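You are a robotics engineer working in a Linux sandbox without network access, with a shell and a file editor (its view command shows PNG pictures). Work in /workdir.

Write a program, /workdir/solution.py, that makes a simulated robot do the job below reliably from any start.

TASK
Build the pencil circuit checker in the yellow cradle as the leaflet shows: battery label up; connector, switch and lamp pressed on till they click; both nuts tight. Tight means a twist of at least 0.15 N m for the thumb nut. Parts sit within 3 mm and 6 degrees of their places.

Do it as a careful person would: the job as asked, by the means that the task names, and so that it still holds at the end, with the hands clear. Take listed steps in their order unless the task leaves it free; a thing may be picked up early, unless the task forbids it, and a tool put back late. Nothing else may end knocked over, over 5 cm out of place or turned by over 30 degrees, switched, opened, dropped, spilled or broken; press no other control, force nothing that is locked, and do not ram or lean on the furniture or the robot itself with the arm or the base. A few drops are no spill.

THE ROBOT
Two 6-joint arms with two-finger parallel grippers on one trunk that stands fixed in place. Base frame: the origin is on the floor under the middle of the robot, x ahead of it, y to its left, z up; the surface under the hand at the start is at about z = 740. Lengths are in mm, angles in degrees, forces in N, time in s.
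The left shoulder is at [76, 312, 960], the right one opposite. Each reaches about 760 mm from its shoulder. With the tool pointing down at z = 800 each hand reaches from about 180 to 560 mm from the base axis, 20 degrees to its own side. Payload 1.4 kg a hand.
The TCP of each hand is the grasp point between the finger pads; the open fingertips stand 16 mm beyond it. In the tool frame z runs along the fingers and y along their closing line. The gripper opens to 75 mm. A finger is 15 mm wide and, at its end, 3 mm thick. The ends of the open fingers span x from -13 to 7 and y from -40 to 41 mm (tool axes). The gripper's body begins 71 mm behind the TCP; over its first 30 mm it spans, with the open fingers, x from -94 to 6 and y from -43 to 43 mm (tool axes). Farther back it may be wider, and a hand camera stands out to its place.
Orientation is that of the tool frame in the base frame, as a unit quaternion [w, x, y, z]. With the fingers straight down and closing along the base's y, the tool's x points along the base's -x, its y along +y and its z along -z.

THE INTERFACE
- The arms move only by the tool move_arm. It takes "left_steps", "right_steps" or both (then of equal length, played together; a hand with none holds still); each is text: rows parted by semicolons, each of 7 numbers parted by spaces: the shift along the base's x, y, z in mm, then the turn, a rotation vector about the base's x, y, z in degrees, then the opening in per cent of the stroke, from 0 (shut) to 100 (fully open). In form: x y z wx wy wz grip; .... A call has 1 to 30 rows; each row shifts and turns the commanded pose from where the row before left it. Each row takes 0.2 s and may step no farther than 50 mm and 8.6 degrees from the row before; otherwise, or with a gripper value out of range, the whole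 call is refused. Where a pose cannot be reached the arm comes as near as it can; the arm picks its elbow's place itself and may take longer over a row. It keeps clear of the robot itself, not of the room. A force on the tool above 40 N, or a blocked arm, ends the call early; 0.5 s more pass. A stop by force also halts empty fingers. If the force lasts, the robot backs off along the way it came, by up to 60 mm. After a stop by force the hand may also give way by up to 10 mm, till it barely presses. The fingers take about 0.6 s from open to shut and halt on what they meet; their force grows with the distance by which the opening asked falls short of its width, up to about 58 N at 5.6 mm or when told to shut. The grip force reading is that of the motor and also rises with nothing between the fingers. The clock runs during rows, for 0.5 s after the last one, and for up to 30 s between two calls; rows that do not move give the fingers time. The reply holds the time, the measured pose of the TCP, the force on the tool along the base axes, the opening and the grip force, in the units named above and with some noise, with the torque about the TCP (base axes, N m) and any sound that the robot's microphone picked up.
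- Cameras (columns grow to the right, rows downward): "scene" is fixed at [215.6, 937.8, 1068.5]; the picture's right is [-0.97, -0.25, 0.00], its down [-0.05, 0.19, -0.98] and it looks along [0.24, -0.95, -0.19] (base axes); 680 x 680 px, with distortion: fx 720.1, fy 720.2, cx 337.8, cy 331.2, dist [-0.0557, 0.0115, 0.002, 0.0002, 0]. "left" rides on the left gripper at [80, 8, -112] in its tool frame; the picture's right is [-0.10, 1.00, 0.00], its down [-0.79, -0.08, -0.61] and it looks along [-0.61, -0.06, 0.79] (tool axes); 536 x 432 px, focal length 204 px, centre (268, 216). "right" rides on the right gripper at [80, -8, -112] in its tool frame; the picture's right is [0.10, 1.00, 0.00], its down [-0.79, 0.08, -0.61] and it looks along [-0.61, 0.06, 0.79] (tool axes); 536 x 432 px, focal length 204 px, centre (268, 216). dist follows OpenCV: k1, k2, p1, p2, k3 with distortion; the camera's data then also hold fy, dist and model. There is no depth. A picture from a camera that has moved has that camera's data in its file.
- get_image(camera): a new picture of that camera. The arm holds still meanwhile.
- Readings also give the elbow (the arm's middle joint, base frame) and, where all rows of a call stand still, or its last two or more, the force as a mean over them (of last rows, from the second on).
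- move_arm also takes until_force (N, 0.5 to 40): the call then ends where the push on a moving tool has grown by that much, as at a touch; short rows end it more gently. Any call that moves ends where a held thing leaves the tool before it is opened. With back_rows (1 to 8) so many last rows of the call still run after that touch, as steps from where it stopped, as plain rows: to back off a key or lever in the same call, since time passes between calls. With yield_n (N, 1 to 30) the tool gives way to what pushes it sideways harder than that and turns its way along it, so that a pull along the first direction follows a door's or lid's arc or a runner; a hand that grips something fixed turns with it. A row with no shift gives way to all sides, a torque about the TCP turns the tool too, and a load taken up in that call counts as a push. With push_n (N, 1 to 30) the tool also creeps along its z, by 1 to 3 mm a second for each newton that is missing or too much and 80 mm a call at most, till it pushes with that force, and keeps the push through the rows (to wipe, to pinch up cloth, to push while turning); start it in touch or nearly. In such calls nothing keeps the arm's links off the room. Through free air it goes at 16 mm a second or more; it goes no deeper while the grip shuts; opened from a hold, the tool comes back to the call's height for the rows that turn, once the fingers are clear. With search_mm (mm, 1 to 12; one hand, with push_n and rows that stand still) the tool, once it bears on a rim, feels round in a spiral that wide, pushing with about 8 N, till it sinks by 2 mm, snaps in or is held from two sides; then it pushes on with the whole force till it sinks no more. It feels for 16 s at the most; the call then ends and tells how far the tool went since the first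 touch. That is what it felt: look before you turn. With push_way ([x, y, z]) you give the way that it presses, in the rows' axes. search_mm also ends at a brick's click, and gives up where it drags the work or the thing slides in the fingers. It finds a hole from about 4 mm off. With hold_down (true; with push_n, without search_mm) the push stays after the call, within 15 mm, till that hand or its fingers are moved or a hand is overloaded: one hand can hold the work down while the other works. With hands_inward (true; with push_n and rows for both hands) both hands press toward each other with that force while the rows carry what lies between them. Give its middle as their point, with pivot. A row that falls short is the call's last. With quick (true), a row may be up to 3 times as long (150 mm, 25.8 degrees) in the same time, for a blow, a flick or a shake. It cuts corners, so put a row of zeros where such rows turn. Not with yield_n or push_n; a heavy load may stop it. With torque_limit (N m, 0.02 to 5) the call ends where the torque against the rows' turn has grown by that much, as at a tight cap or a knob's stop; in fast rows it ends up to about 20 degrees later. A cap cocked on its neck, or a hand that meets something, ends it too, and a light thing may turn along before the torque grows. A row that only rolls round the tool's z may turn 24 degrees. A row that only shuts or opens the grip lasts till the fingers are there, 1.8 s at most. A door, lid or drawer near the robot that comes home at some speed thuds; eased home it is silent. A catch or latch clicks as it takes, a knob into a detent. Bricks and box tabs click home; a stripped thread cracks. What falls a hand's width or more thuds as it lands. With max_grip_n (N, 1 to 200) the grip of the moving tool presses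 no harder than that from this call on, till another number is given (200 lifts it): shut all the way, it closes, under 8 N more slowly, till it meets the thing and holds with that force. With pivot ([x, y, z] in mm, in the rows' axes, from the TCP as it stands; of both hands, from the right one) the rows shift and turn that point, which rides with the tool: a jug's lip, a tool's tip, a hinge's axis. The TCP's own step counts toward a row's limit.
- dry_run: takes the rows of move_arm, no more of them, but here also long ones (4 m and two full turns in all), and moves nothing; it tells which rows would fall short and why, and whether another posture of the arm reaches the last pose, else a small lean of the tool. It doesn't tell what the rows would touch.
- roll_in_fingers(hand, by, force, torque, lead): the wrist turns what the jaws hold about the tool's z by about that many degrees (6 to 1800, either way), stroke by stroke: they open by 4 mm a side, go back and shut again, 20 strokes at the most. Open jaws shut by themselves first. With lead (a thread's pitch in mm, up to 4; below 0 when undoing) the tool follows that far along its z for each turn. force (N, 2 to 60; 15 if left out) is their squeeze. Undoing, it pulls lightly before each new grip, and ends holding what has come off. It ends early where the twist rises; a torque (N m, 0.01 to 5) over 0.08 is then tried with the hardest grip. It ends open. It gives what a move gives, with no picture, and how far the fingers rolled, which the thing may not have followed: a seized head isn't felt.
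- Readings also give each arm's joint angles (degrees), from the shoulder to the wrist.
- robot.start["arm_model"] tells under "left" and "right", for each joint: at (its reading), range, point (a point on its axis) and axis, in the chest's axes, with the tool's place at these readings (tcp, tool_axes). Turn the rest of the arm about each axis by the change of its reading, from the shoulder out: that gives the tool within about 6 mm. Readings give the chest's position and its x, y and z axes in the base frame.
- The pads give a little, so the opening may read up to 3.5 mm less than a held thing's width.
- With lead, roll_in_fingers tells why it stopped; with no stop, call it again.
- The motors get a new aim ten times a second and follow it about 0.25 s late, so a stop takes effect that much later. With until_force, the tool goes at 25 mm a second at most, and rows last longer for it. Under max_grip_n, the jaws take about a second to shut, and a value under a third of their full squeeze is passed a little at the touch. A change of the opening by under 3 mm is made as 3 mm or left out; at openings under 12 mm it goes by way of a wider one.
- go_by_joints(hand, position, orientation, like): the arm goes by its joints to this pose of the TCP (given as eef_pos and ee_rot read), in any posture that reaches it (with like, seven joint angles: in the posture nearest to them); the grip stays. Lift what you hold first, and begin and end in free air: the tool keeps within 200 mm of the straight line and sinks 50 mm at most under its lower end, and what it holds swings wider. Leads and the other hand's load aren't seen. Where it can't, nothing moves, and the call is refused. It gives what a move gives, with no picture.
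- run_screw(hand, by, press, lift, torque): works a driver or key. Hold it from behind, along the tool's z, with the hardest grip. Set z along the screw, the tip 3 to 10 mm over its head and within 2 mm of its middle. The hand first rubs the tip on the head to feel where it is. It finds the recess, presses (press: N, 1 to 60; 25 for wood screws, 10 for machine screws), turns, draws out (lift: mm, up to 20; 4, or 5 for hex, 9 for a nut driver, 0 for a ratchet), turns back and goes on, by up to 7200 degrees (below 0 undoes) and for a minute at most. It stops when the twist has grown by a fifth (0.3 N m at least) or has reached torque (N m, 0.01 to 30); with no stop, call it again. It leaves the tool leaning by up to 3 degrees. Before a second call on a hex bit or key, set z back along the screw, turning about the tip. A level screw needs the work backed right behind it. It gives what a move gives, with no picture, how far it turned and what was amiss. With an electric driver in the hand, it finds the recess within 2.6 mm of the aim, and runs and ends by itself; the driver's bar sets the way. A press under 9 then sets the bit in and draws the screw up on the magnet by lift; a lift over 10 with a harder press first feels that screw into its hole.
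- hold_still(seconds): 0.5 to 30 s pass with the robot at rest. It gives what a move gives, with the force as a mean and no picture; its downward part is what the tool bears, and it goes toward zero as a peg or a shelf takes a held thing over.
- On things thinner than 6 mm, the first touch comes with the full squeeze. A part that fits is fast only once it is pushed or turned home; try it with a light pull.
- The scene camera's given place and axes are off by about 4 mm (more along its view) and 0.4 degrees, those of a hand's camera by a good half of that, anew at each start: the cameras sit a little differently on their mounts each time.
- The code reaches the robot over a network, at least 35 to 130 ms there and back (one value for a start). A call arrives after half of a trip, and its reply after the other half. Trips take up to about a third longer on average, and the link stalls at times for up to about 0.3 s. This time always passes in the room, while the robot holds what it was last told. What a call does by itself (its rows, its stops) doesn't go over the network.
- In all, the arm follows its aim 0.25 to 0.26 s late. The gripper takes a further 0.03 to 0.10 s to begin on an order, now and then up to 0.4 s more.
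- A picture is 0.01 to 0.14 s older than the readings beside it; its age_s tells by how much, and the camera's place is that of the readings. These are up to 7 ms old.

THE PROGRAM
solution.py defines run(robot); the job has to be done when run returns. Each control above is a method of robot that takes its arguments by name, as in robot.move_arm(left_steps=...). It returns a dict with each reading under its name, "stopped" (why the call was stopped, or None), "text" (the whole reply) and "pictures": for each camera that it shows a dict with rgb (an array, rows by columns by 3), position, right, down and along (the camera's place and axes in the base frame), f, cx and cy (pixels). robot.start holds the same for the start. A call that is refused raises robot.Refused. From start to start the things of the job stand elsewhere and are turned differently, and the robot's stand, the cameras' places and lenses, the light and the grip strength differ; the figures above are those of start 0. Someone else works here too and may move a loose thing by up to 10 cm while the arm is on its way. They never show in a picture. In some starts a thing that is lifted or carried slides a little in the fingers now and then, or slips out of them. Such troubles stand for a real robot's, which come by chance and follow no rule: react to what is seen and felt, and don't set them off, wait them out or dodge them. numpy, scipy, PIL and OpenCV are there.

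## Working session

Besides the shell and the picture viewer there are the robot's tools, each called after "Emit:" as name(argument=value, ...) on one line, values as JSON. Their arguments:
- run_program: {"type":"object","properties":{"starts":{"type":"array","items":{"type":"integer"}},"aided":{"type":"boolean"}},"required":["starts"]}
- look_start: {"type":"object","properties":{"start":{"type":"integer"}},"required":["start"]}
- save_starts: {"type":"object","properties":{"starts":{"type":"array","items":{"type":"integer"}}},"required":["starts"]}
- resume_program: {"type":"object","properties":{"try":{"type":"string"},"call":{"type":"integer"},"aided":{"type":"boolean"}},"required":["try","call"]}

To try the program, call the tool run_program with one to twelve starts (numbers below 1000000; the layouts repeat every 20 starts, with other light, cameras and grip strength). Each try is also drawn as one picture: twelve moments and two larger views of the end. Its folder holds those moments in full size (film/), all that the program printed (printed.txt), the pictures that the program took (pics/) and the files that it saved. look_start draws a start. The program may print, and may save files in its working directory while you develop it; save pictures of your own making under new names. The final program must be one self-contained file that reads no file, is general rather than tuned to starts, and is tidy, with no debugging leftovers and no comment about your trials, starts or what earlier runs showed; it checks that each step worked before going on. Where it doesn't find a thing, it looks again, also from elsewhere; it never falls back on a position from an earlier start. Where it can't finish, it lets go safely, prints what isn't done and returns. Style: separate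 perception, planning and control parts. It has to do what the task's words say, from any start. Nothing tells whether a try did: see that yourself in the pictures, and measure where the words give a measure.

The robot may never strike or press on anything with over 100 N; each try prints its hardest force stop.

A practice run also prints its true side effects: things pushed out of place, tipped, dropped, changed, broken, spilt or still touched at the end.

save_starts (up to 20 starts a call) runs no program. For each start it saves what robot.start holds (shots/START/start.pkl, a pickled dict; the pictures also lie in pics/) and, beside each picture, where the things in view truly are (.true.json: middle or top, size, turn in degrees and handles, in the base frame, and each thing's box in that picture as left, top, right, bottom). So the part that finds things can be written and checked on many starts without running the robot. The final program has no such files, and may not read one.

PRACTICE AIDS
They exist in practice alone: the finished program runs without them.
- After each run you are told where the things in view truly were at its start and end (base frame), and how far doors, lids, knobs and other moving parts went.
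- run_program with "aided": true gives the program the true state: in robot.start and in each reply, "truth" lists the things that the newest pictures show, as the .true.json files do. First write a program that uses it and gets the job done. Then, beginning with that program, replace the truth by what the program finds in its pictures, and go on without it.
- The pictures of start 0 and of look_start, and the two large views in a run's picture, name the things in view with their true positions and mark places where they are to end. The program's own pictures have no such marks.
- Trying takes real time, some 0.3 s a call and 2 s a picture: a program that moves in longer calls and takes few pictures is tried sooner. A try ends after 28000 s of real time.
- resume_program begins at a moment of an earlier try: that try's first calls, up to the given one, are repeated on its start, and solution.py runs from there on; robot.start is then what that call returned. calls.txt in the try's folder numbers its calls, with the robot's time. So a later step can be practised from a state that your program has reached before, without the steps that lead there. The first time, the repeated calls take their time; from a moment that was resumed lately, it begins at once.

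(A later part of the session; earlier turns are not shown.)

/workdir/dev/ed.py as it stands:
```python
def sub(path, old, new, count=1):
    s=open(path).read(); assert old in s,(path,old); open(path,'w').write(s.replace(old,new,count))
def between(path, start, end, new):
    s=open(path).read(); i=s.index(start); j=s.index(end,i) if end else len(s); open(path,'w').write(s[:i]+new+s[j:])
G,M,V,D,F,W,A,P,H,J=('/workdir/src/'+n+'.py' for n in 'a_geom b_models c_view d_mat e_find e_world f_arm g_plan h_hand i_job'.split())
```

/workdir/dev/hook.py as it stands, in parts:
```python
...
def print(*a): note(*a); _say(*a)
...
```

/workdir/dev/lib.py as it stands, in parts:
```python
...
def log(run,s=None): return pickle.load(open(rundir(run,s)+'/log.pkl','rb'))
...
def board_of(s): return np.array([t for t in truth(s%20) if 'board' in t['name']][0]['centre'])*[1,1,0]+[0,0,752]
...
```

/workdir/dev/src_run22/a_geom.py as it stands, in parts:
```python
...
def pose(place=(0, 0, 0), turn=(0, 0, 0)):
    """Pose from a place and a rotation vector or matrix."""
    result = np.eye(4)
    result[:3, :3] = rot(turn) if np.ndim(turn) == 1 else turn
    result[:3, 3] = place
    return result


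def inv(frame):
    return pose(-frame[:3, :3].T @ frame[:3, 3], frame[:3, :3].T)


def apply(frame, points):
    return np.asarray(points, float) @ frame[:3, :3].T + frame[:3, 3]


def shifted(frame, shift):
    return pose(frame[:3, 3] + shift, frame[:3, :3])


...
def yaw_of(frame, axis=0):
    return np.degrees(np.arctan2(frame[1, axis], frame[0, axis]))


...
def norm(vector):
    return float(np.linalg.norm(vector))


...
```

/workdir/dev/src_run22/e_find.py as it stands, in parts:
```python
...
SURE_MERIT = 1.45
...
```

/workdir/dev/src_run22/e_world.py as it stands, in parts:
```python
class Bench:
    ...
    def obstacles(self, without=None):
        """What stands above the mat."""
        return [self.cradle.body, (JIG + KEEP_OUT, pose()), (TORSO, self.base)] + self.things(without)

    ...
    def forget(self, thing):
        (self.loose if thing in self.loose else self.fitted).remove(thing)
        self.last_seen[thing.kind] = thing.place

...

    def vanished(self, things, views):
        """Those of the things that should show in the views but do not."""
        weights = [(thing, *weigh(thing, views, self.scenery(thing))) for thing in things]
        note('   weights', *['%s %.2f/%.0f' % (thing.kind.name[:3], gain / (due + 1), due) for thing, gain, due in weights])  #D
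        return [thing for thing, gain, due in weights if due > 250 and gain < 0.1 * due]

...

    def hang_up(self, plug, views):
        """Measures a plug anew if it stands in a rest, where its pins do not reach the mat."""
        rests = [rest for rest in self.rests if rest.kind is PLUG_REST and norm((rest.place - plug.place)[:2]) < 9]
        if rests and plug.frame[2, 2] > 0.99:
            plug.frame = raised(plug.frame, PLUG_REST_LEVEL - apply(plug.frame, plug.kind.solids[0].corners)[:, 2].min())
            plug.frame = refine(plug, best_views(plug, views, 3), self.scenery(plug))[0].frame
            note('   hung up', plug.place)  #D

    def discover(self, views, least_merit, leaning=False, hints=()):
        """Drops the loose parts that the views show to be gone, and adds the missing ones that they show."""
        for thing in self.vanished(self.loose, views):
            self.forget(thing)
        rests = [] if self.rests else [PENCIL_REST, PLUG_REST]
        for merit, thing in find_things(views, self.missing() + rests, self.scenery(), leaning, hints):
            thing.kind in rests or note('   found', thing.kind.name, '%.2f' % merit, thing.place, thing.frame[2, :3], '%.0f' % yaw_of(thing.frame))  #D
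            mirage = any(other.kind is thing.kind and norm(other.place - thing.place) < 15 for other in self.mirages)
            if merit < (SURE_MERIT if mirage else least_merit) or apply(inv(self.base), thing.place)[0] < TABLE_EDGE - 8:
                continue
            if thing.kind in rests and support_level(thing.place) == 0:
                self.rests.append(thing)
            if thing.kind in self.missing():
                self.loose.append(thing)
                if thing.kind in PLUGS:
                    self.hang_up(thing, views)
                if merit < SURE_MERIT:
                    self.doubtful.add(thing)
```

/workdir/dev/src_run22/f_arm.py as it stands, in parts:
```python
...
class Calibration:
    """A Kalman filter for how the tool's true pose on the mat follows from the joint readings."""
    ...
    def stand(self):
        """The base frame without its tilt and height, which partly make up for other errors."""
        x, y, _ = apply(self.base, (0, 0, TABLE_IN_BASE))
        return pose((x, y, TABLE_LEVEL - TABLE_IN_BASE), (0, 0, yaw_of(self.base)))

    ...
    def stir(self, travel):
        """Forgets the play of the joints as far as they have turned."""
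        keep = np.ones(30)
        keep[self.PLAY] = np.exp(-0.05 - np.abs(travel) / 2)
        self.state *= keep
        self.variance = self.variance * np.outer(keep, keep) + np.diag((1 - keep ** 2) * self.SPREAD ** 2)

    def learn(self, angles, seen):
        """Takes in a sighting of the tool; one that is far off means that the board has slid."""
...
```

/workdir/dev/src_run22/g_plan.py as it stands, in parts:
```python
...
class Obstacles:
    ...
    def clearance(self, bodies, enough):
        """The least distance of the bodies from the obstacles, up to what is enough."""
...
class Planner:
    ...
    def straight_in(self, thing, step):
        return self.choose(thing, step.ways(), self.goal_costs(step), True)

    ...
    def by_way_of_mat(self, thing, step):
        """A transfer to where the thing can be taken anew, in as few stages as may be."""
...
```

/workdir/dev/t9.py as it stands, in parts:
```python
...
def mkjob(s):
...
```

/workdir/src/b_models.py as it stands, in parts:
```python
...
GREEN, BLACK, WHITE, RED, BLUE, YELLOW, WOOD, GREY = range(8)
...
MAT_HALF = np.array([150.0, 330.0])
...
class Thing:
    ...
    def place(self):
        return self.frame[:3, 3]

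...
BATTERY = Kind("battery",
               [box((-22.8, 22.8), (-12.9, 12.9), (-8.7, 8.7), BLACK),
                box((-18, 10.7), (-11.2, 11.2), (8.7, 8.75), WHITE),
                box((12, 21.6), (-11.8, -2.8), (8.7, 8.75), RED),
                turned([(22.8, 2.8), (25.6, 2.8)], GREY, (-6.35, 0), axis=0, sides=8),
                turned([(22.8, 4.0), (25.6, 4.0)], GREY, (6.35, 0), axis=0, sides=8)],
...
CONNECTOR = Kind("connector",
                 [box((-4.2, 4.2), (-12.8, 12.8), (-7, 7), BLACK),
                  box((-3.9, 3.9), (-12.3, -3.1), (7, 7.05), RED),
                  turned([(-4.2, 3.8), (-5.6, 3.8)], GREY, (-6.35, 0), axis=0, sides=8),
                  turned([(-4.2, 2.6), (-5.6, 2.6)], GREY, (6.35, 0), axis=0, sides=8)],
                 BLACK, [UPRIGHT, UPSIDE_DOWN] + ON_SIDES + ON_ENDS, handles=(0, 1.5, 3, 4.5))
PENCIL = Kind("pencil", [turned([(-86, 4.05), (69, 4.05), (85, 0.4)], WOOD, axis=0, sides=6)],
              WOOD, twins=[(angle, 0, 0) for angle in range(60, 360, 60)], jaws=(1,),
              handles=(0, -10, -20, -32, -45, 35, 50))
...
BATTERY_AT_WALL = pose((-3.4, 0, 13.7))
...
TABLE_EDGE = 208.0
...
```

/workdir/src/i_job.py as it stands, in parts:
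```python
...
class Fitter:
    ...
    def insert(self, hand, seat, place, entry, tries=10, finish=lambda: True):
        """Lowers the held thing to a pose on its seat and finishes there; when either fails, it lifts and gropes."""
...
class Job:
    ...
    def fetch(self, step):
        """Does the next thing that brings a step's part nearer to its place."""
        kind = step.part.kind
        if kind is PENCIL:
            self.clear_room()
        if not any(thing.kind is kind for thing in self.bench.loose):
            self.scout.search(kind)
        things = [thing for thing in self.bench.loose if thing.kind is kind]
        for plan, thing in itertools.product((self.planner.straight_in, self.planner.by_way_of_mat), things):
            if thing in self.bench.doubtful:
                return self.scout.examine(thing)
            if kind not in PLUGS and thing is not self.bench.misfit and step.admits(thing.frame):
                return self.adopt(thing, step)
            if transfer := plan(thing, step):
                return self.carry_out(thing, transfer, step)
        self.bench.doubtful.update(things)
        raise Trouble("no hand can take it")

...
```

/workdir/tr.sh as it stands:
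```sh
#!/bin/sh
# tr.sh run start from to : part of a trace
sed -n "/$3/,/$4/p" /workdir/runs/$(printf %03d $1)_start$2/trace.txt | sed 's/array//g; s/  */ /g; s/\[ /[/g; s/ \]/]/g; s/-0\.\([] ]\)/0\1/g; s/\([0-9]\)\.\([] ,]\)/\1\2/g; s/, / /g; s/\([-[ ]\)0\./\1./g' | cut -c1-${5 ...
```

View /workdir/runs/024_start232/film.png

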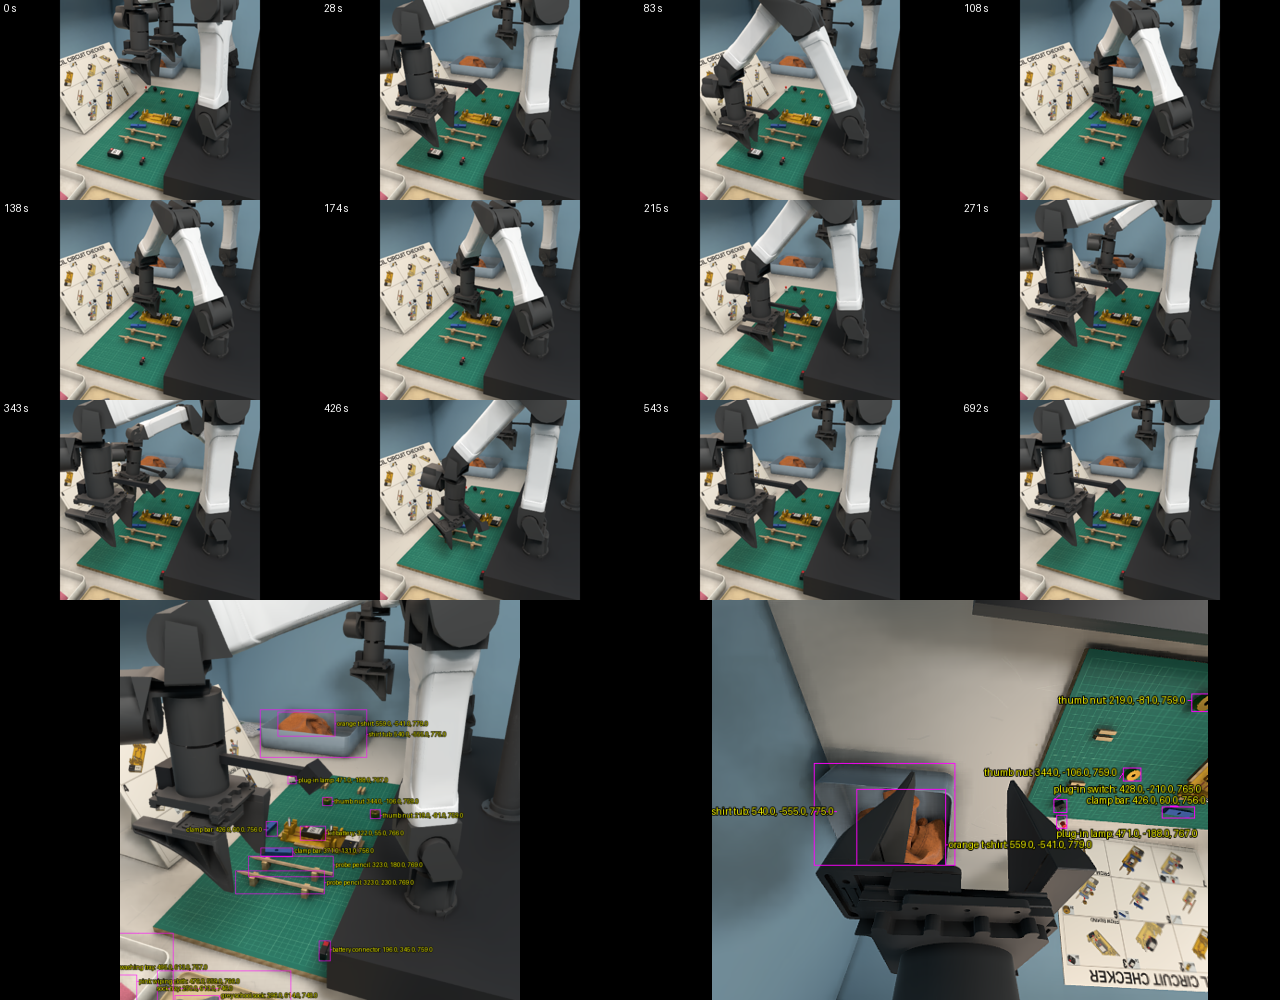

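```bash
cd /workdir && export OMP_NUM_THREADS=1; cat > /tmp/r2.py <<'E'
import sys
sys.argv=['x']
__name__='m'
exec(open('/workdir/dev/t9.py').read())
j=mkjob(12); b,c=j.steps[:2]
j.bench.loose=[t for t in j.bench.loose if t.kind is not BATTERY]; b.part.frame=BATTERY_AT_WALL; j.bench.fitted=[b.part]
t=[t for t in j.bench.loose if t.kind is CONNECTOR][0]; t.frame=pose((-128.7,290.4,7))
B=j.bench.base
for dx in (0,5,10):
    j.bench.base=shifted(B,(dx,0,0))
    j.planner.straight_in(t,c); j.planner.by_way_of_mat(t,c)
# replay calibration
L=log(24,232)
for h in j.hands:
    h.calibration=Calibration(h.kinematics,B); last=np.zeros(6)
    for e in L:
        if e['kind']=='view' and e['side']==h.side and e['registered'] and e['n']<60:
            h.calibration.stir(e['angles']-last); last=e['angles']; h.calibration.learn(e['angles'],e['tool'])
    print(h.side,h.calibration.stand[:3,3],B[:3,3],yaw_of(h.calibration.stand))
E
python3 /tmp/r2.py | sed 's/array//g; s/  */ /g'; ./tr.sh 24 232 "STEP connector" "NEVER" 150 | grep -v "seat\|weights" | grep -B12 -m1 "plan connector True inf"
```

```text
 plan connector True inf None
 plan connector False 55.6 ('left', 'open 39/26', ([ 6.35, 0. , 11. ]), 'pick z,x', ([-0.5 , 0. , -0.87]), ([-0.87, 0. , 0.5 ]), 'put', ([ 10., 270., 7.]), ([0., 0., 1.]), ([-0. , -0.5 , -0.87]), ([-0. , -0.87, 0.5 ]))
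 plan connector True inf None
 plan connector False 55.8 ('left', 'open 39/26', ([ 7.85, 0. , 11. ]), 'pick z,x', ([-0.5 , 0. , -0.87]), ([-0.87, 0. , 0.5 ]), 'put', ([ 10., 270., 7.]), ([0., 0., 1.]), ([-0. , -0.5 , -0.87]), ([-0. , -0.87, 0.5 ]))
 plan connector True inf None
 plan connector False 75.8 ('left', 'open 39/26', ([ 7.85, 0. , 11. ]), 'pick z,x', ([-0.5 , 0. , -0.87]), ([-0.87, 0. , 0.5 ]), 'put', ([ 10., 270., 7.]), ([0., 0., 1.]), ([-0. , -0.5 , -0.87]), ([-0. , -0.87, 0.5 ]))
left [-319.95 -52.96 -752. ] [-325. -55. -752.] -0.12560447759865662
right [-307.49 -58.77 -752. ] [-325. -55. -752.] 0.228652192744415
 found connector .58 [284.45 11.14 -4.95] [0 0 -1] 32
 #296 t=569/1043 r 20 [-123.2 -481.1 99.4 -6.2 8.2 -52.3] g75 F [-1.32 .53 -.81] T [.01 -.01 -.03] w 74.9 .1 
 #297 t=572/1045 l 10 [15.9 -135.4 -124.3 -3.5 -8.4 -29.6] g75 F [.12 .21 .76] T [-.01 .0 .05] w 74.5 .0 
 #298 look [-48.5 248.3 85.8] off [0 .2 .1 0 0 .1] 
 #299 t=575/1048 l 9 [17.3 -.1 -2.3 2.9 9.7 30.6] g75 F [-1.25 -.13 .2] T [.01 -.03 -.03] w 74.5 .1 
 #300 look [-29.5 243.3 83.4] off [.6 -.3 0 0 -.1 -.1] 
 #301 t=578/1050 l 9 [-13.4 7.6 2.3 3.3 -9.2 30.2] g75 F [1.14 -.12 -.11] T [.01 -.02 -.01] w 74.5 .1 
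 #302 look [-44.6 250.5 86] off [0 -.6 .1 -.1 0 -.2] 
 found connector 1.46 [-128.76 290.33 7] [0 0 1] 1
 found connector .91 [291.52 -44.15 -4.95] [0 0 -1] 18
 found connector .46 [-64.22 423.03 -4.95] [0 0 -1] 134
STEP connector
 plan connector True inf None
```

```bash
cd /workdir && python3 - <<'E'
import glob,re
bx=[525,425,475,475,425,375,425,425,375,375,375,425,325,325,475,425,375,375,425,375]
num=lambda s:[float(x) for x in re.findall(r'-?\d+\.?\d*(?:e-?\d+)?',s)]
for d in sorted(glob.glob('/workdir/runs/01[3-9]_*')+glob.glob('/workdir/runs/02[0-2]_*')):
    s=int(d.split('start')[1])
    try: T=open(d+'/trace.txt')
    except: continue
    for l in T:
        if l.startswith('   found'):
            v=num(l)
            if v[1]+bx[s%20]<212 and v[0]>0.85: print(d[-12:],l.strip()[6:60],round(v[1]+bx[s%20]))
E
```

```text
/014_start12 pencil 0.96 [-154.03   32.58    3.51] [0. 0. 1.] 2 171
s/014_start7 battery 1.10 [-219.75 -218.14   13.6 ] [-1.  0.  0.] 2 205
s/014_start7 battery 1.16 [-220.3  -223.95   13.6 ] [-1.  0.  0.] - 205
s/014_start7 battery 1.14 [-219.86 -222.58   13.6 ] [-1.  0.  0.] - 205
s/014_start7 battery 1.15 [-220.05 -224.77   13.6 ] [-1.  0.  0.] - 205
s/014_start7 connector 1.37 [-216.58  -76.25    0.8 ] [0. 1. 0.] 11 208
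s/014_start7 switch 0.86 [-213.88 -263.82    2.  ] [0. 0. 1.] 92 211
s/014_start7 switch 0.90 [-213.95 -259.45    2.  ] [0. 0. 1.] 90 211
s/014_start9 clamp bar 1.51 [-168.27   39.28   -5.  ] [0. 1. 0.] 91 207
016_start109 clamp bar 1.48 [-168.29   39.31   -5.  ] [0. 1. 0.] 91 207
016_start112 battery 1.27 [-149.19 -293.84   12.9 ] [ 0. -1.  0.] 9 176
016_start115 connector 1.08 [-218.8  -171.44   -4.95] [ 0.  0. -1.] 206
017_start112 battery 1.26 [-149.26 -288.18   12.9 ] [0. 1. 0.] -90 176
017_start112 connector 1.09 [-147.68   -9.76    5.6 ] [1. 0. 0.] -0 177
018_start127 connector 0.95 [-218.79 -161.76   -4.95] [ 0.  0. -1.] 206
018_start131 connector 1.05 [-218.85  197.2     0.8 ] [0. 1. 0.] 0 206
019_start149 clamp bar 1.48 [-168.24   39.19   -5.  ] [0. 1. 0.] 91 207
019_start158 connector 1.13 [-221.34 -146.52   -6.4 ] [1. 0. 0.] -0 204
019_start158 switch 1.11 [-220.76   12.65    2.  ] [0. 0. 1.] 90 204
019_start158 switch 0.95 [-220.55 -331.54    1.72] [0.05 0.12 0.99] 204
020_start161 battery 0.87 [-223.39 -154.73    0.9 ] [0. 1. 0.] -90 202
020_start167 connector 1.16 [-218.78 -173.22   -4.95] [ 0.  0. -1.] 206
021_start175 connector 1.04 [-218.93 -181.35   -4.95] [ 0.  0. -1.] 206
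021_start175 switch 0.90 [-220.46  -80.78   -2.15] [-1.  0.  0.] 0 205
021_start181 battery 1.18 [-223.38 -183.28    0.9 ] [0. 1. 0.] -90 202
021_start186 connector 1.22 [-218.72    9.46   -5.  ] [0. 0. 1.] 0 206
021_start189 clamp bar 1.45 [-168.29   39.3    -5.  ] [0. 1. 0.] 91 207
021_start189 clamp bar 1.38 [-168.29   38.86   -5.  ] [0. 1. 0.] 91 207
022_start215 battery 0.99 [-223.31 -169.21    0.9 ] [0. 1. 0.] -90 202
022_start215 switch 1.01 [-219.27  -72.7    -2.15] [-1.  0.  0.] -1 206
```

```bash
cd /workdir && cat > /tmp/e3.py <<'E'
import sys; sys.path.insert(0,'/workdir/dev')
from ed import *
between(W,'            mirage = any(','            if thing.kind in rests and','''            if merit < (SURE_MERIT if self.suspect(thing) else least_merit):
                continue
''')
sub(W,'''    def hang_up(self''','''    def suspect(self, thing):
        """Whether a thing may be the dark beyond the table's edge, or shows where one was wrongly seen before."""
        off_board = np.any(np.abs(thing.place[:2]) > MAT_HALF - 6)
        if thing.kind.telltale == BLACK and off_board and apply(inv(self.base), thing.place)[0] < TABLE_EDGE + 5:
            return True
        return any(other.kind is thing.kind and norm(other.place - thing.place) < 15 for other in self.mirages)

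    def hang_up(self''')
sub(W,'''    def vanished(self''','''    def distrust(self, thing):
        """Asks for a closer look at a thing or, if it has had one, takes it for a mirage."""
        if thing in self.examined:
            self.forget(thing)
            self.mirages.append(thing)
        else:
            self.doubtful.add(thing)

    def vanished(self''')
sub(J,'''        self.bench.doubtful.update(things)
''','''        for thing in things:
            self.bench.distrust(thing)
''')
E
python3 /tmp/e3.py; cat > dev/mc.py <<'E'
import sys
seed=int(sys.argv[1]); sys.argv=['x']
__name__='m'
exec(open('/workdir/dev/t9.py').read())
note=lambda *a:None
rng=np.random.default_rng(seed); n=0; t0=time.time(); via=0
while time.time()-t0<420:
    s=int(rng.integers(20)); j=mkjob(s); t=j.bench.loose[rng.integers(len(j.bench.loose))]
    if t.kind is PENCIL or t.place[2]<0: continue
    a=rng.uniform(0,6.283); t.frame=shifted(t.frame,rng.uniform(50,100)*np.array([np.cos(a),np.sin(a),0]))
    if np.any(np.abs(t.place[:2])>MAT_HALF-8) or Obstacles(j.bench.obstacles(t)).clearance([t.body],8)<8: continue
    k=next(i for i,st in enumerate(j.steps) if st.part.kind is t.kind)
    for st in j.steps[:k]:
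        o=next((o for o in j.bench.loose if o.kind is st.part.kind),None)
        if o: j.bench.loose.remove(o)
        st.part.frame=st.goal; j.bench.fitted.append(st.part)
    n+=1
    if not j.planner.straight_in(t,j.steps[k]):
        via+=1
        if not j.planner.by_way_of_mat(t,j.steps[k]): print('NONE',s,t.kind.name,t.place.round(),(t.place+board_of(s)).round(),'%.0f'%yaw_of(t.frame),flush=True)
print(n,via)
E
export OMP_NUM_THREADS=1; python3 dev/mc.py 1 > /tmp/mc1.txt & python3 dev/mc.py 2 > /tmp/mc2.txt; wait; cat /tmp/mc1.txt /tmp/mc2.txt
```

```text
NONE 14 clamp bar [ 97. -14.   4.] [572.  -9. 756.] -82
NONE 13 switch [-124. -309.   14.] [ 201. -254.  766.] -179
981 21
NONE 0 clamp bar [139.  24.   4.] [664.  79. 756.] -160
NONE 14 clamp bar [111.   1.   4.] [586.   6. 756.] -82
NONE 14 clamp bar [128.   7.   4.] [603.  12. 756.] -82
NONE 0 clamp bar [113.   9.   4.] [638.  64. 756.] -160
1202 23
```

```bash
cd /workdir && cat > final.sh <<'E'
#!/bin/sh
# final.sh [out]: the sources without their development lines
cd /workdir; python3 - "$@" <<'P'
import glob,sys,ast,collections,re
parts=[''.join(l for l in open(f) if not l.rstrip().endswith('#D')).strip('\n') for f in sorted(glob.glob('src/*.py'))]
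s='\n\n\n'.join(parts)+'\n'; out=(sys.argv[1:]+['solution.py'])[0]; open(out,'w').write(s)
T=ast.parse(s); print(len(s.split('\n')),'lines')
for i,l in enumerate(s.split('\n'),1):
    if len(l)>120: print('long',i,len(l),l.strip()[:70])
loads=collections.Counter(n.id for n in ast.walk(T) if isinstance(n,ast.Name) and isinstance(n.ctx,ast.Load))
attrs=collections.Counter(n.attr for n in ast.walk(T) if isinstance(n,ast.Attribute) and isinstance(n.ctx,ast.Load))
import builtins
stores={n.id for n in ast.walk(T) if isinstance(n,ast.Name) and not isinstance(n.ctx,ast.Load)}|{n.name for n in ast.walk(T) if isinstance(n,(ast.FunctionDef,ast.ClassDef,ast.ExceptHandler))}|{n.arg for n in ast.walk(T) if isinstance(n,ast.arg)}|{(n.asname or n.name) for n in ast.walk(T) if isinstance(n,ast.alias)}
print('undefined',[n for n in loads if n not in stores and not hasattr(builtins,n)])
print('unused',[n for n in stores if n and not loads[n] and not attrs[n] and not n.startswith('_') and n!='run'])
print('unused attr',{n.attr for n in ast.walk(T) if isinstance(n,ast.Attribute) and isinstance(n.ctx,ast.Store) and not attrs[n.attr]})
for f in ast.walk(T):
    if isinstance(f,ast.FunctionDef):
        L={n.id for n in ast.walk(f) if isinstance(n,ast.Name) and isinstance(n.ctx,ast.Load)}
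        S={n.id for n in ast.walk(f) if isinstance(n,ast.Name) and isinstance(n.ctx,ast.Store)}|{a.arg for a in f.args.args}
        if S-L-{'_'}: print('local',f.name,S-L-{'_'})
P
E
chmod +x final.sh; ./final.sh /tmp/final.py; cat src/a_geom.py src/d_mat.py
```

```text
2241 lines
long 1005 121 plug.frame = raised(plug.frame, PLUG_REST_LEVEL - apply(plug.frame, pl
long 1300 123 cost[free] = np.where(spare > 3, 40 / np.maximum(spare, 1) + lean / 10
long 1653 121 outline = np.vstack([GRIPPER_CORNERS, corners_of([self.held.body] if s
undefined []
unused []
unused attr set()
local sight_cradle {'count'}
local watch {'support'}
local straddle {'support'}
"""Builds the pencil circuit checker in its cradle.

The arms' own readings are several degrees off, so every hand picture is registered to the
grid printed on the work mat.  Cradle, fingers and parts are then measured by fitting solid
models to the picture, and each move is corrected by what the camera sees.

Lengths are in mm and angles in degrees.  A pose is a 4 x 4 matrix.  Unless said otherwise,
poses are in the mat frame: origin in the middle of the mat's surface, z up, x along the cradle
from its sockets to its far stud.
"""
import collections
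import contextlib
import functools
import itertools

import cv2
import numpy as np
from scipy.spatial import ConvexHull
from scipy.spatial.transform import Rotation

# ======================================================================================
# Geometry
# ======================================================================================


def rot(vector):
    """Rotation matrix of a rotation vector."""
    return cv2.Rodrigues(np.radians(np.asarray(vector, float)))[0]


def rot_vector(matrix):
    return np.degrees(Rotation.from_matrix(matrix[:3, :3]).as_rotvec())


def pose(place=(0, 0, 0), turn=(0, 0, 0)):
    """Pose from a place and a rotation vector or matrix."""
    result = np.eye(4)
    result[:3, :3] = rot(turn) if np.ndim(turn) == 1 else turn
    result[:3, 3] = place
    return result


def inv(frame):
    return pose(-frame[:3, :3].T @ frame[:3, 3], frame[:3, :3].T)


def apply(frame, points):
    return np.asarray(points, float) @ frame[:3, :3].T + frame[:3, 3]


def shifted(frame, shift):
    return pose(frame[:3, 3] + shift, frame[:3, :3])


def raised(frame, height):
    return shifted(frame, (0, 0, height))


def moved(frame, step):
    """The pose after a shift and a turn about its own origin, both along the outer axes."""
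    return pose(frame[:3, 3] + step[:3], rot(step[3:]) @ frame[:3, :3])


def step_between(start, end):
    return np.r_[end[:3, 3] - start[:3, 3], rot_vector(end[:3, :3] @ start[:3, :3].T)]


def pointing_down(place, yaw=0.0, pitch=0.0):
    """A tool pose with the fingers down, or pitched ahead, and the camera behind them."""
    return pose(place, rot((0, 0, yaw)) @ rot((0, 180 - pitch, 0)))


def yaw_of(frame, axis=0):
    return np.degrees(np.arctan2(frame[1, axis], frame[0, axis]))


def wrap(value, period=360.0):
    return (value + period / 2) % period - period / 2


def norm(vector):
    return float(np.linalg.norm(vector))


def unit(vectors):
    return vectors / np.maximum(np.linalg.norm(vectors, axis=-1, keepdims=True), 1e-9)


class Solid:
    """A convex body of one colour, with its face planes and points along its edges."""

    def __init__(self, corners, colour, spacing=1.2):
        self.corners = np.array(corners, float)
        self.colour = colour
        hull = ConvexHull(self.corners)
        _, first, face = np.unique(hull.equations.round(3) + 0.0, axis=0, return_index=True,
                                   return_inverse=True)
        self.planes = hull.equations[first]
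        samples = []
        for i, neighbours in enumerate(hull.neighbors):
            for k, j in enumerate(neighbours):
                if i < j and face[i] != face[j]:
                    a, b = self.corners[np.delete(hull.simplices[i], k)]
                    count = max(1, int(norm(b - a) / spacing))
                    rest = np.r_[unit(b - a), hull.equations[i, :3], hull.equations[j, :3]]
                    share = (np.arange(count)[:, None] + 0.5) / count
                    samples.append(np.c_[a + share * (b - a), np.tile(rest, (count, 1))])
        self.points, self.ways, self.side_a, self.side_b = np.hsplit(np.vstack(samples), 4)
        self.sharp = (self.side_a * self.side_b).sum(1) < 0.6

    def edges_seen(self, eye, creases):
        """Which edge points lie on the outline or, if wanted, on creases facing the eye."""
        to_eye = unit(eye - self.points)
        a, b = (to_eye * self.side_a).sum(1), (to_eye * self.side_b).sum(1)
        return (a * b < 0) | (creases & self.sharp & (np.minimum(a, b) > 0.12))

    def entry(self, eye, rays):
        """For each ray, the multiple of it at which it enters the solid (inf if it misses)."""
        slope = self.planes[:, :3].astype(rays.dtype) @ rays.T
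        slope[slope == 0] = 1e-9
        reach = (-self.planes[:, :3] @ eye - self.planes[:, 3]).astype(rays.dtype)[:, None] / slope
        enter = np.where(slope < 0, reach, 0).max(0).clip(0)
        leave = np.where(slope > 0, reach, np.inf).min(0)
        return np.where(enter < leave, enter, np.inf)

    def distance(self, points):
        """A lower bound on each point's distance from the solid; negative inside."""
        return (self.planes[:, :3] @ points.T + self.planes[:, 3:]).max(0)


def box(xs, ys, zs, colour, spacing=1.2):
    return Solid(list(itertools.product(xs, ys, zs)), colour, spacing)


def turned(profile, colour, centre=(0, 0), axis=2, sides=20, spacing=1.2):
    """A body of revolution from (height, radius) pairs."""
    angles = np.arange(sides) * 2 * np.pi / sides
    corners = [(centre[0] + r * np.cos(a), centre[1] + r * np.sin(a), h)
               for h, r in profile for a in angles]
    return Solid(np.roll(corners, axis + 1, axis=1), colour, spacing)


def classify(rgb):
    """The colour class of each pixel."""
    smooth = cv2.GaussianBlur(rgb, (0, 0), 0.7)
    hue, saturation, value = cv2.split(cv2.cvtColor(smooth, cv2.COLOR_RGB2HSV))
    vivid = saturation * value > 14
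    glint = (hue > 44) & (hue < 70) & (saturation > 0.3) & (value > 170)
    rules = [(BLUE, vivid & (hue > 195) & (hue < 260) & (saturation > 0.33)),
             (GREEN, vivid & (hue > 130) & (hue < 195) & (saturation > 0.22) & (value > 45)),
             (RED, vivid & ((hue < 16) | (hue > 335)) & (saturation > 0.36)),
             (YELLOW, vivid & (hue < 130) & (saturation > 0.58) | glint),
             (WOOD, vivid & (hue < 100) & (saturation > 0.25)),
             (BLACK, value < 70),
             (GREY, value < 118)]
    return np.select([rule for _, rule in rules], [colour for colour, _ in rules], WHITE).astype(np.uint8)


# ======================================================================================
# Perception: where the camera is over the mat, and where the fingers are before it
# ======================================================================================


class GridLines:
    """The pixels of a picture that lie on the lines printed on the mat."""

    def __init__(self, view):
        self.view = view
        green = cv2.morphologyEx(np.uint8(view.colours == GREEN), cv2.MORPH_CLOSE, np.ones((3, 3)))
        self.mat = cv2.erode(green, np.ones((7, 7)), borderType=cv2.BORDER_CONSTANT, borderValue=0) > 0
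        self.shade = np.log(view.rgb @ np.float32([0.4, 0.45, 0.15]) + 8)
        smooth = cv2.GaussianBlur(self.shade, (0, 0), 0.8)
        gy, gx = np.gradient(smooth)
        xx, yy, xy = (cv2.Sobel(smooth, -1, *order) / 4 for order in ((2, 0), (0, 2), (1, 1)))
        spread = np.hypot((xx - yy) / 2, xy)
        bend = (xx + yy) / 2 - spread
        angle = 0.5 * np.arctan2(-2 * xy, yy - xx)
        crest = -(gx * np.cos(angle) + gy * np.sin(angle)) / np.minimum(bend, -1e-6)
        on_line = self.mat & (np.abs(crest) < 0.6) & (bend < -0.02) & (spread > -0.3 * bend)
        across = np.c_[np.cos(angle[on_line]), np.sin(angle[on_line])]
        self.strengths = np.minimum(-bend[on_line], 0.1) ** 2
        self.rays = view.local_rays(np.argwhere(on_line)[:, ::-1] + crest[on_line, None] * across)
        self.planes = np.cross(self.rays, np.c_[-across[:, 1], across[:, 0], np.zeros(len(across))])

    def locate(self, guess, leeway):
        """The camera pose that puts the lines on the grid, and the share of them that agree."""
        planes, rays = self.planes @ guess[:3, :3].T, self.rays @ guess[:3, :3].T
        axis = (np.abs(planes[:, 1]) > np.abs(planes[:, 0])).astype(int)
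        ground = rays[:, :2] / np.maximum(-rays[:, 2:], 0.05)
        out = np.linalg.norm(ground, axis=1)
        apart = np.linalg.norm(ground - np.median(ground[out <= np.quantile(out, 0.6)], 0), axis=1)
        seed = np.argsort(apart)[:2500:3]
        camera = self._search(guess, leeway, self.rays[seed], axis[seed])
        return self._refine(camera, axis, apart / apart[seed].max())

    @staticmethod
    def _search(guess, leeway, rays, axis):
        """Tries tilts, headings and heights for the one at which the lines are most periodic."""
        heights = guess[2, 3] * (1 + 0.02 * np.arange(-3 - 3 * leeway, 4 + 3 * leeway))
        yaws = np.radians(np.arange(-3 - 3 * leeway, 4 + 3 * leeway))
        ways = np.c_[np.cos(yaws), -np.sin(yaws)], np.c_[np.sin(yaws), np.cos(yaws)]
        best, camera = -1.0, None
        for tilt in itertools.product(2.5 * np.arange(-leeway, leeway + 1), repeat=2):
            turn = rot((*tilt, 0)) @ guess[:3, :3]
            turned_rays = rays @ turn.T
            ground = turned_rays[:, :2] / -turned_rays[:, 2:] * (2 * np.pi / GRID_PITCH)
            phases = [np.float32(heights[:, None, None] * (ways[k] @ ground[axis == k].T)) for k in (0, 1)]
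            waves = np.dstack([np.cos(phase).sum(-1) + 1j * np.sin(phase).sum(-1) for phase in phases])
            score = np.abs(waves).sum(-1)
            i, j = np.unravel_index(score.argmax(), score.shape)
            if score[i, j] > best:
                place = -np.angle(waves[i, j]) * GRID_PITCH / (2 * np.pi)
                place = guess[:2, 3] + wrap(place - guess[:2, 3], GRID_PITCH)
                best, camera = score[i, j], pose((*place, heights[i]), rot((0, 0, np.degrees(yaws[j]))) @ turn)
        return camera

    def _refine(self, camera, axis, apart):
        """Least squares over a region that grows from the middle outward."""
        each = np.arange(len(axis)), axis
        for radius, scale in ((1, 3), (1, 1.5), (1.4, 1.5), (2, 1), (3, 0.8), (5, 0.6), (9, 0.5), (9, 0.4), (9, 0.4)):
            rays = self.rays @ camera[:3, :3].T
            depth = camera[2, 3] / np.maximum(-rays[:, 2], 1e-3)
            gradient = np.eye(3)[axis]
            gradient[:, 2] = rays[each] * depth / camera[2, 3]
            pixel = np.abs(depth) * np.linalg.norm((gradient @ camera[:3, :3])[:, :2], axis=1) / self.view.focal
            miss = wrap(camera[axis, 3] + rays[each] * depth, GRID_PITCH) / pixel
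            slopes = np.c_[gradient, np.radians(np.cross(rays * depth[:, None], gradient))] / pixel[:, None]
            weight = (apart <= radius) * (pixel < 2.5) / (1 + (miss / scale) ** 2) ** 2
            normal = slopes.T @ (slopes * weight[:, None]) + 1e-3 * np.eye(6)
            camera = moved(camera, -np.linalg.solve(normal, slopes.T @ (weight * miss)))
        return camera, self.strengths[weight > 0.3].sum() / (self.strengths[weight > 0].sum() + 0.01)

    def count_off(self, camera, guess):
        """Shifts the camera by whole squares to suit the heavy lines, or the guess where they are faint."""
        share = np.float32(self.mat)
        mean = cv2.GaussianBlur(self.shade * share, (0, 0), 4) / np.maximum(cv2.GaussianBlur(share, (0, 0), 4), 1e-3)
        contrast = (self.shade - mean)[self.mat]
        rays = self.view.local_rays(np.argwhere(self.mat)[:, ::-1]) @ camera[:3, :3].T
        depth = camera[2, 3] / np.maximum(-rays[:, 2], 1e-3)
        camera = camera.copy()
        for axis in (0, 1):
            lines = (camera[axis, 3] + rays[:, axis] * depth - HEAVY_LINE_AT[axis]) / GRID_PITCH
            on_line = (depth < 350) & (np.abs(wrap(lines, 1.0)) < 0.08)
            number = np.round(lines[on_line]).astype(int) % 5
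            brightness = np.bincount(number, contrast[on_line], 5) / (np.bincount(number, minlength=5) + 20)
            misses = wrap(camera[axis, 3] - GRID_PITCH * np.arange(5) - guess[axis, 3], 5 * GRID_PITCH)
            merit = brightness / np.abs(brightness).max(initial=1e-6) - 0.03 * np.minimum(np.abs(misses), 12)
            camera[axis, 3] = guess[axis, 3] + misses[merit.argmax()]
        return camera


def register(view):
    """Replaces the view's guessed camera pose by the one that the mat shows, if it can."""
    lines = GridLines(view)
    if len(lines.rays) < 500:
        return
    for leeway in (0, 1, 3):
        camera, agreement = lines.locate(view.camera, leeway)
        if agreement > 0.5:
            view.camera, view.registered = lines.count_off(camera, view.camera), True
            return


def sight_cradle(view, level):
    """The middle of the largest yellow patch on the mat and its size in pixels."""
    yellow = cv2.morphologyEx(np.uint8(view.colours == YELLOW), cv2.MORPH_CLOSE, np.ones((3, 3)))
    count, labels, stats, _ = cv2.connectedComponentsWithStats(yellow)
    for label in 1 + np.argsort(-stats[1:, cv2.CC_STAT_AREA])[:8]:
        patch = labels == label
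        around = cv2.dilate(np.uint8(patch), np.ones((15, 15))) > patch
        places = view.on_plane(np.argwhere(patch)[:, ::-1], level + CRADLE_MIDDLE[2])
        if np.mean(view.colours[around] == GREEN) > 0.2 and 15 < norm(places.std(0)) < 90:
            return np.median(places, 0), patch.sum()
    return None, 0


def nominal_mount(side):
    """The pose of a hand's camera in its tool frame, as drawn."""
    sign = 1 if side == "left" else -1
    return pose((79.5, 7.8 * sign, -112.3), rot((0, 0, 90 + 5.58 * sign)) @ rot((-37.72, 0, 0)))


def measure_mount(shots, mount):
    """Corrects the camera's place on the hand by the fingers' outline in (picture, opening) shots."""
    outlines = []
    for picture, opening in shots:
        view = View(picture, mount)
        for solids, frame in gripper_bodies(pose(), opening)[:2]:
            points, normals = visible_edges(view, solids[:4], frame, [], creases=False)
            trusted = (points[:, 0] > 0) | (points[:, 2] > -29)
            outlines.append((view, apply(frame, points[trusted]), normals[trusted]))
    across = np.arange(-7, 7.1, 0.7)
    shifts = np.array(list(itertools.product(across, across, range(-6, 7, 3)))) @ mount[:3, :3].T
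    score = np.zeros(len(shifts))
    for view, points, normals in outlines:
        shade = cv2.GaussianBlur(np.log(view.rgb.mean(2) + 20), (0, 0), 1)
        slope = np.dstack([cv2.Sobel(shade, -1, 1, 0), cv2.Sobel(shade, -1, 0, 1)])
        pixels = np.round(view.project(points + shifts[:, None])).astype(int)
        score += np.sqrt(np.abs((slope[pixels[..., 1], pixels[..., 0]] * normals).sum(-1))).sum(1)
    shift = shifts[score.argmax()]
    for reach in (3, 2, 1.5, 1.5):
        normal, pull = 0.1 * np.eye(3), np.zeros(3)
        for view, points, normals in outlines:
            slopes, misses, weights = edge_misses(view, points + shift, normals, reach)
            normal += slopes.T @ (slopes * weights[:, None])
            pull += slopes.T @ (weights * misses)
        shift = shift + np.linalg.solve(normal, pull)
    return shifted(mount, -shift)
```

```bash
cd /workdir && ls && cat build.sh final.sh && ./final.sh /tmp/final.py
```

```text
__pycache__
build.sh
dev
final.sh
pics
runs
shots
solution.py
src
start0
tab.py
tr.sh
trace.txt
v
#!/bin/sh
# build.sh [extra files]: src + extras + dev hooks
cd /workdir; cat src/*.py "$@" dev/hook.py > solution.py; python3 -m py_compile solution.py
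#!/bin/sh
# final.sh [out]: the sources without their development lines
cd /workdir; python3 - "$@" <<'P'
import glob,sys,ast,collections,re
parts=[''.join(l for l in open(f) if not l.rstrip().endswith('#D')).strip('\n') for f in sorted(glob.glob('src/*.py'))]
s='\n\n\n'.join(parts)+'\n'; out=(sys.argv[1:]+['solution.py'])[0]; open(out,'w').write(s)
T=ast.parse(s); print(len(s.split('\n')),'lines')
for i,l in enumerate(s.split('\n'),1):
    if len(l)>120: print('long',i,len(l),l.strip()[:70])
loads=collections.Counter(n.id for n in ast.walk(T) if isinstance(n,ast.Name) and isinstance(n.ctx,ast.Load))
attrs=collections.Counter(n.attr for n in ast.walk(T) if isinstance(n,ast.Attribute) and isinstance(n.ctx,ast.Load))
import builtins
stores={n.id for n in ast.walk(T) if isinstance(n,ast.Name) and not isinstance(n.ctx,ast.Load)}|{n.name for n in ast.walk(T) if isinstance(n,(ast.FunctionDef,ast.ClassDef,ast.ExceptHandler))}|{n.arg for n in ast.walk(T) if isinstance(n,ast.arg)}|{(n.asname or n.name) for n in ast.walk(T) if isinstance(n,ast.alias)}
print('undefined',[n for n in loads if n not in stores and not hasattr(builtins,n)])
print('unused',[n for n in stores if n and not loads[n] and not attrs[n] and not n.startswith('_') and n!='run'])
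print('unused attr',{n.attr for n in ast.walk(T) if isinstance(n,ast.Attribute) and isinstance(n.ctx,ast.Store) and not attrs[n.attr]})
for f in ast.walk(T):
    if isinstance(f,ast.FunctionDef):
        L={n.id for n in ast.walk(f) if isinstance(n,ast.Name) and isinstance(n.ctx,ast.Load)}
        S={n.id for n in ast.walk(f) if isinstance(n,ast.Name) and isinstance(n.ctx,ast.Store)}|{a.arg for a in f.args.args}
        if S-L-{'_'}: print('local',f.name,S-L-{'_'})
P
2241 lines
long 1005 121 plug.frame = raised(plug.frame, PLUG_REST_LEVEL - apply(plug.frame, pl
long 1300 123 cost[free] = np.where(spare > 3, 40 / np.maximum(spare, 1) + lean / 10
long 1653 121 outline = np.vstack([GRIPPER_CORNERS, corners_of([self.held.body] if s
undefined []
unused []
unused attr set()
local sight_cradle {'count'}
local watch {'support'}
local straddle {'support'}
```

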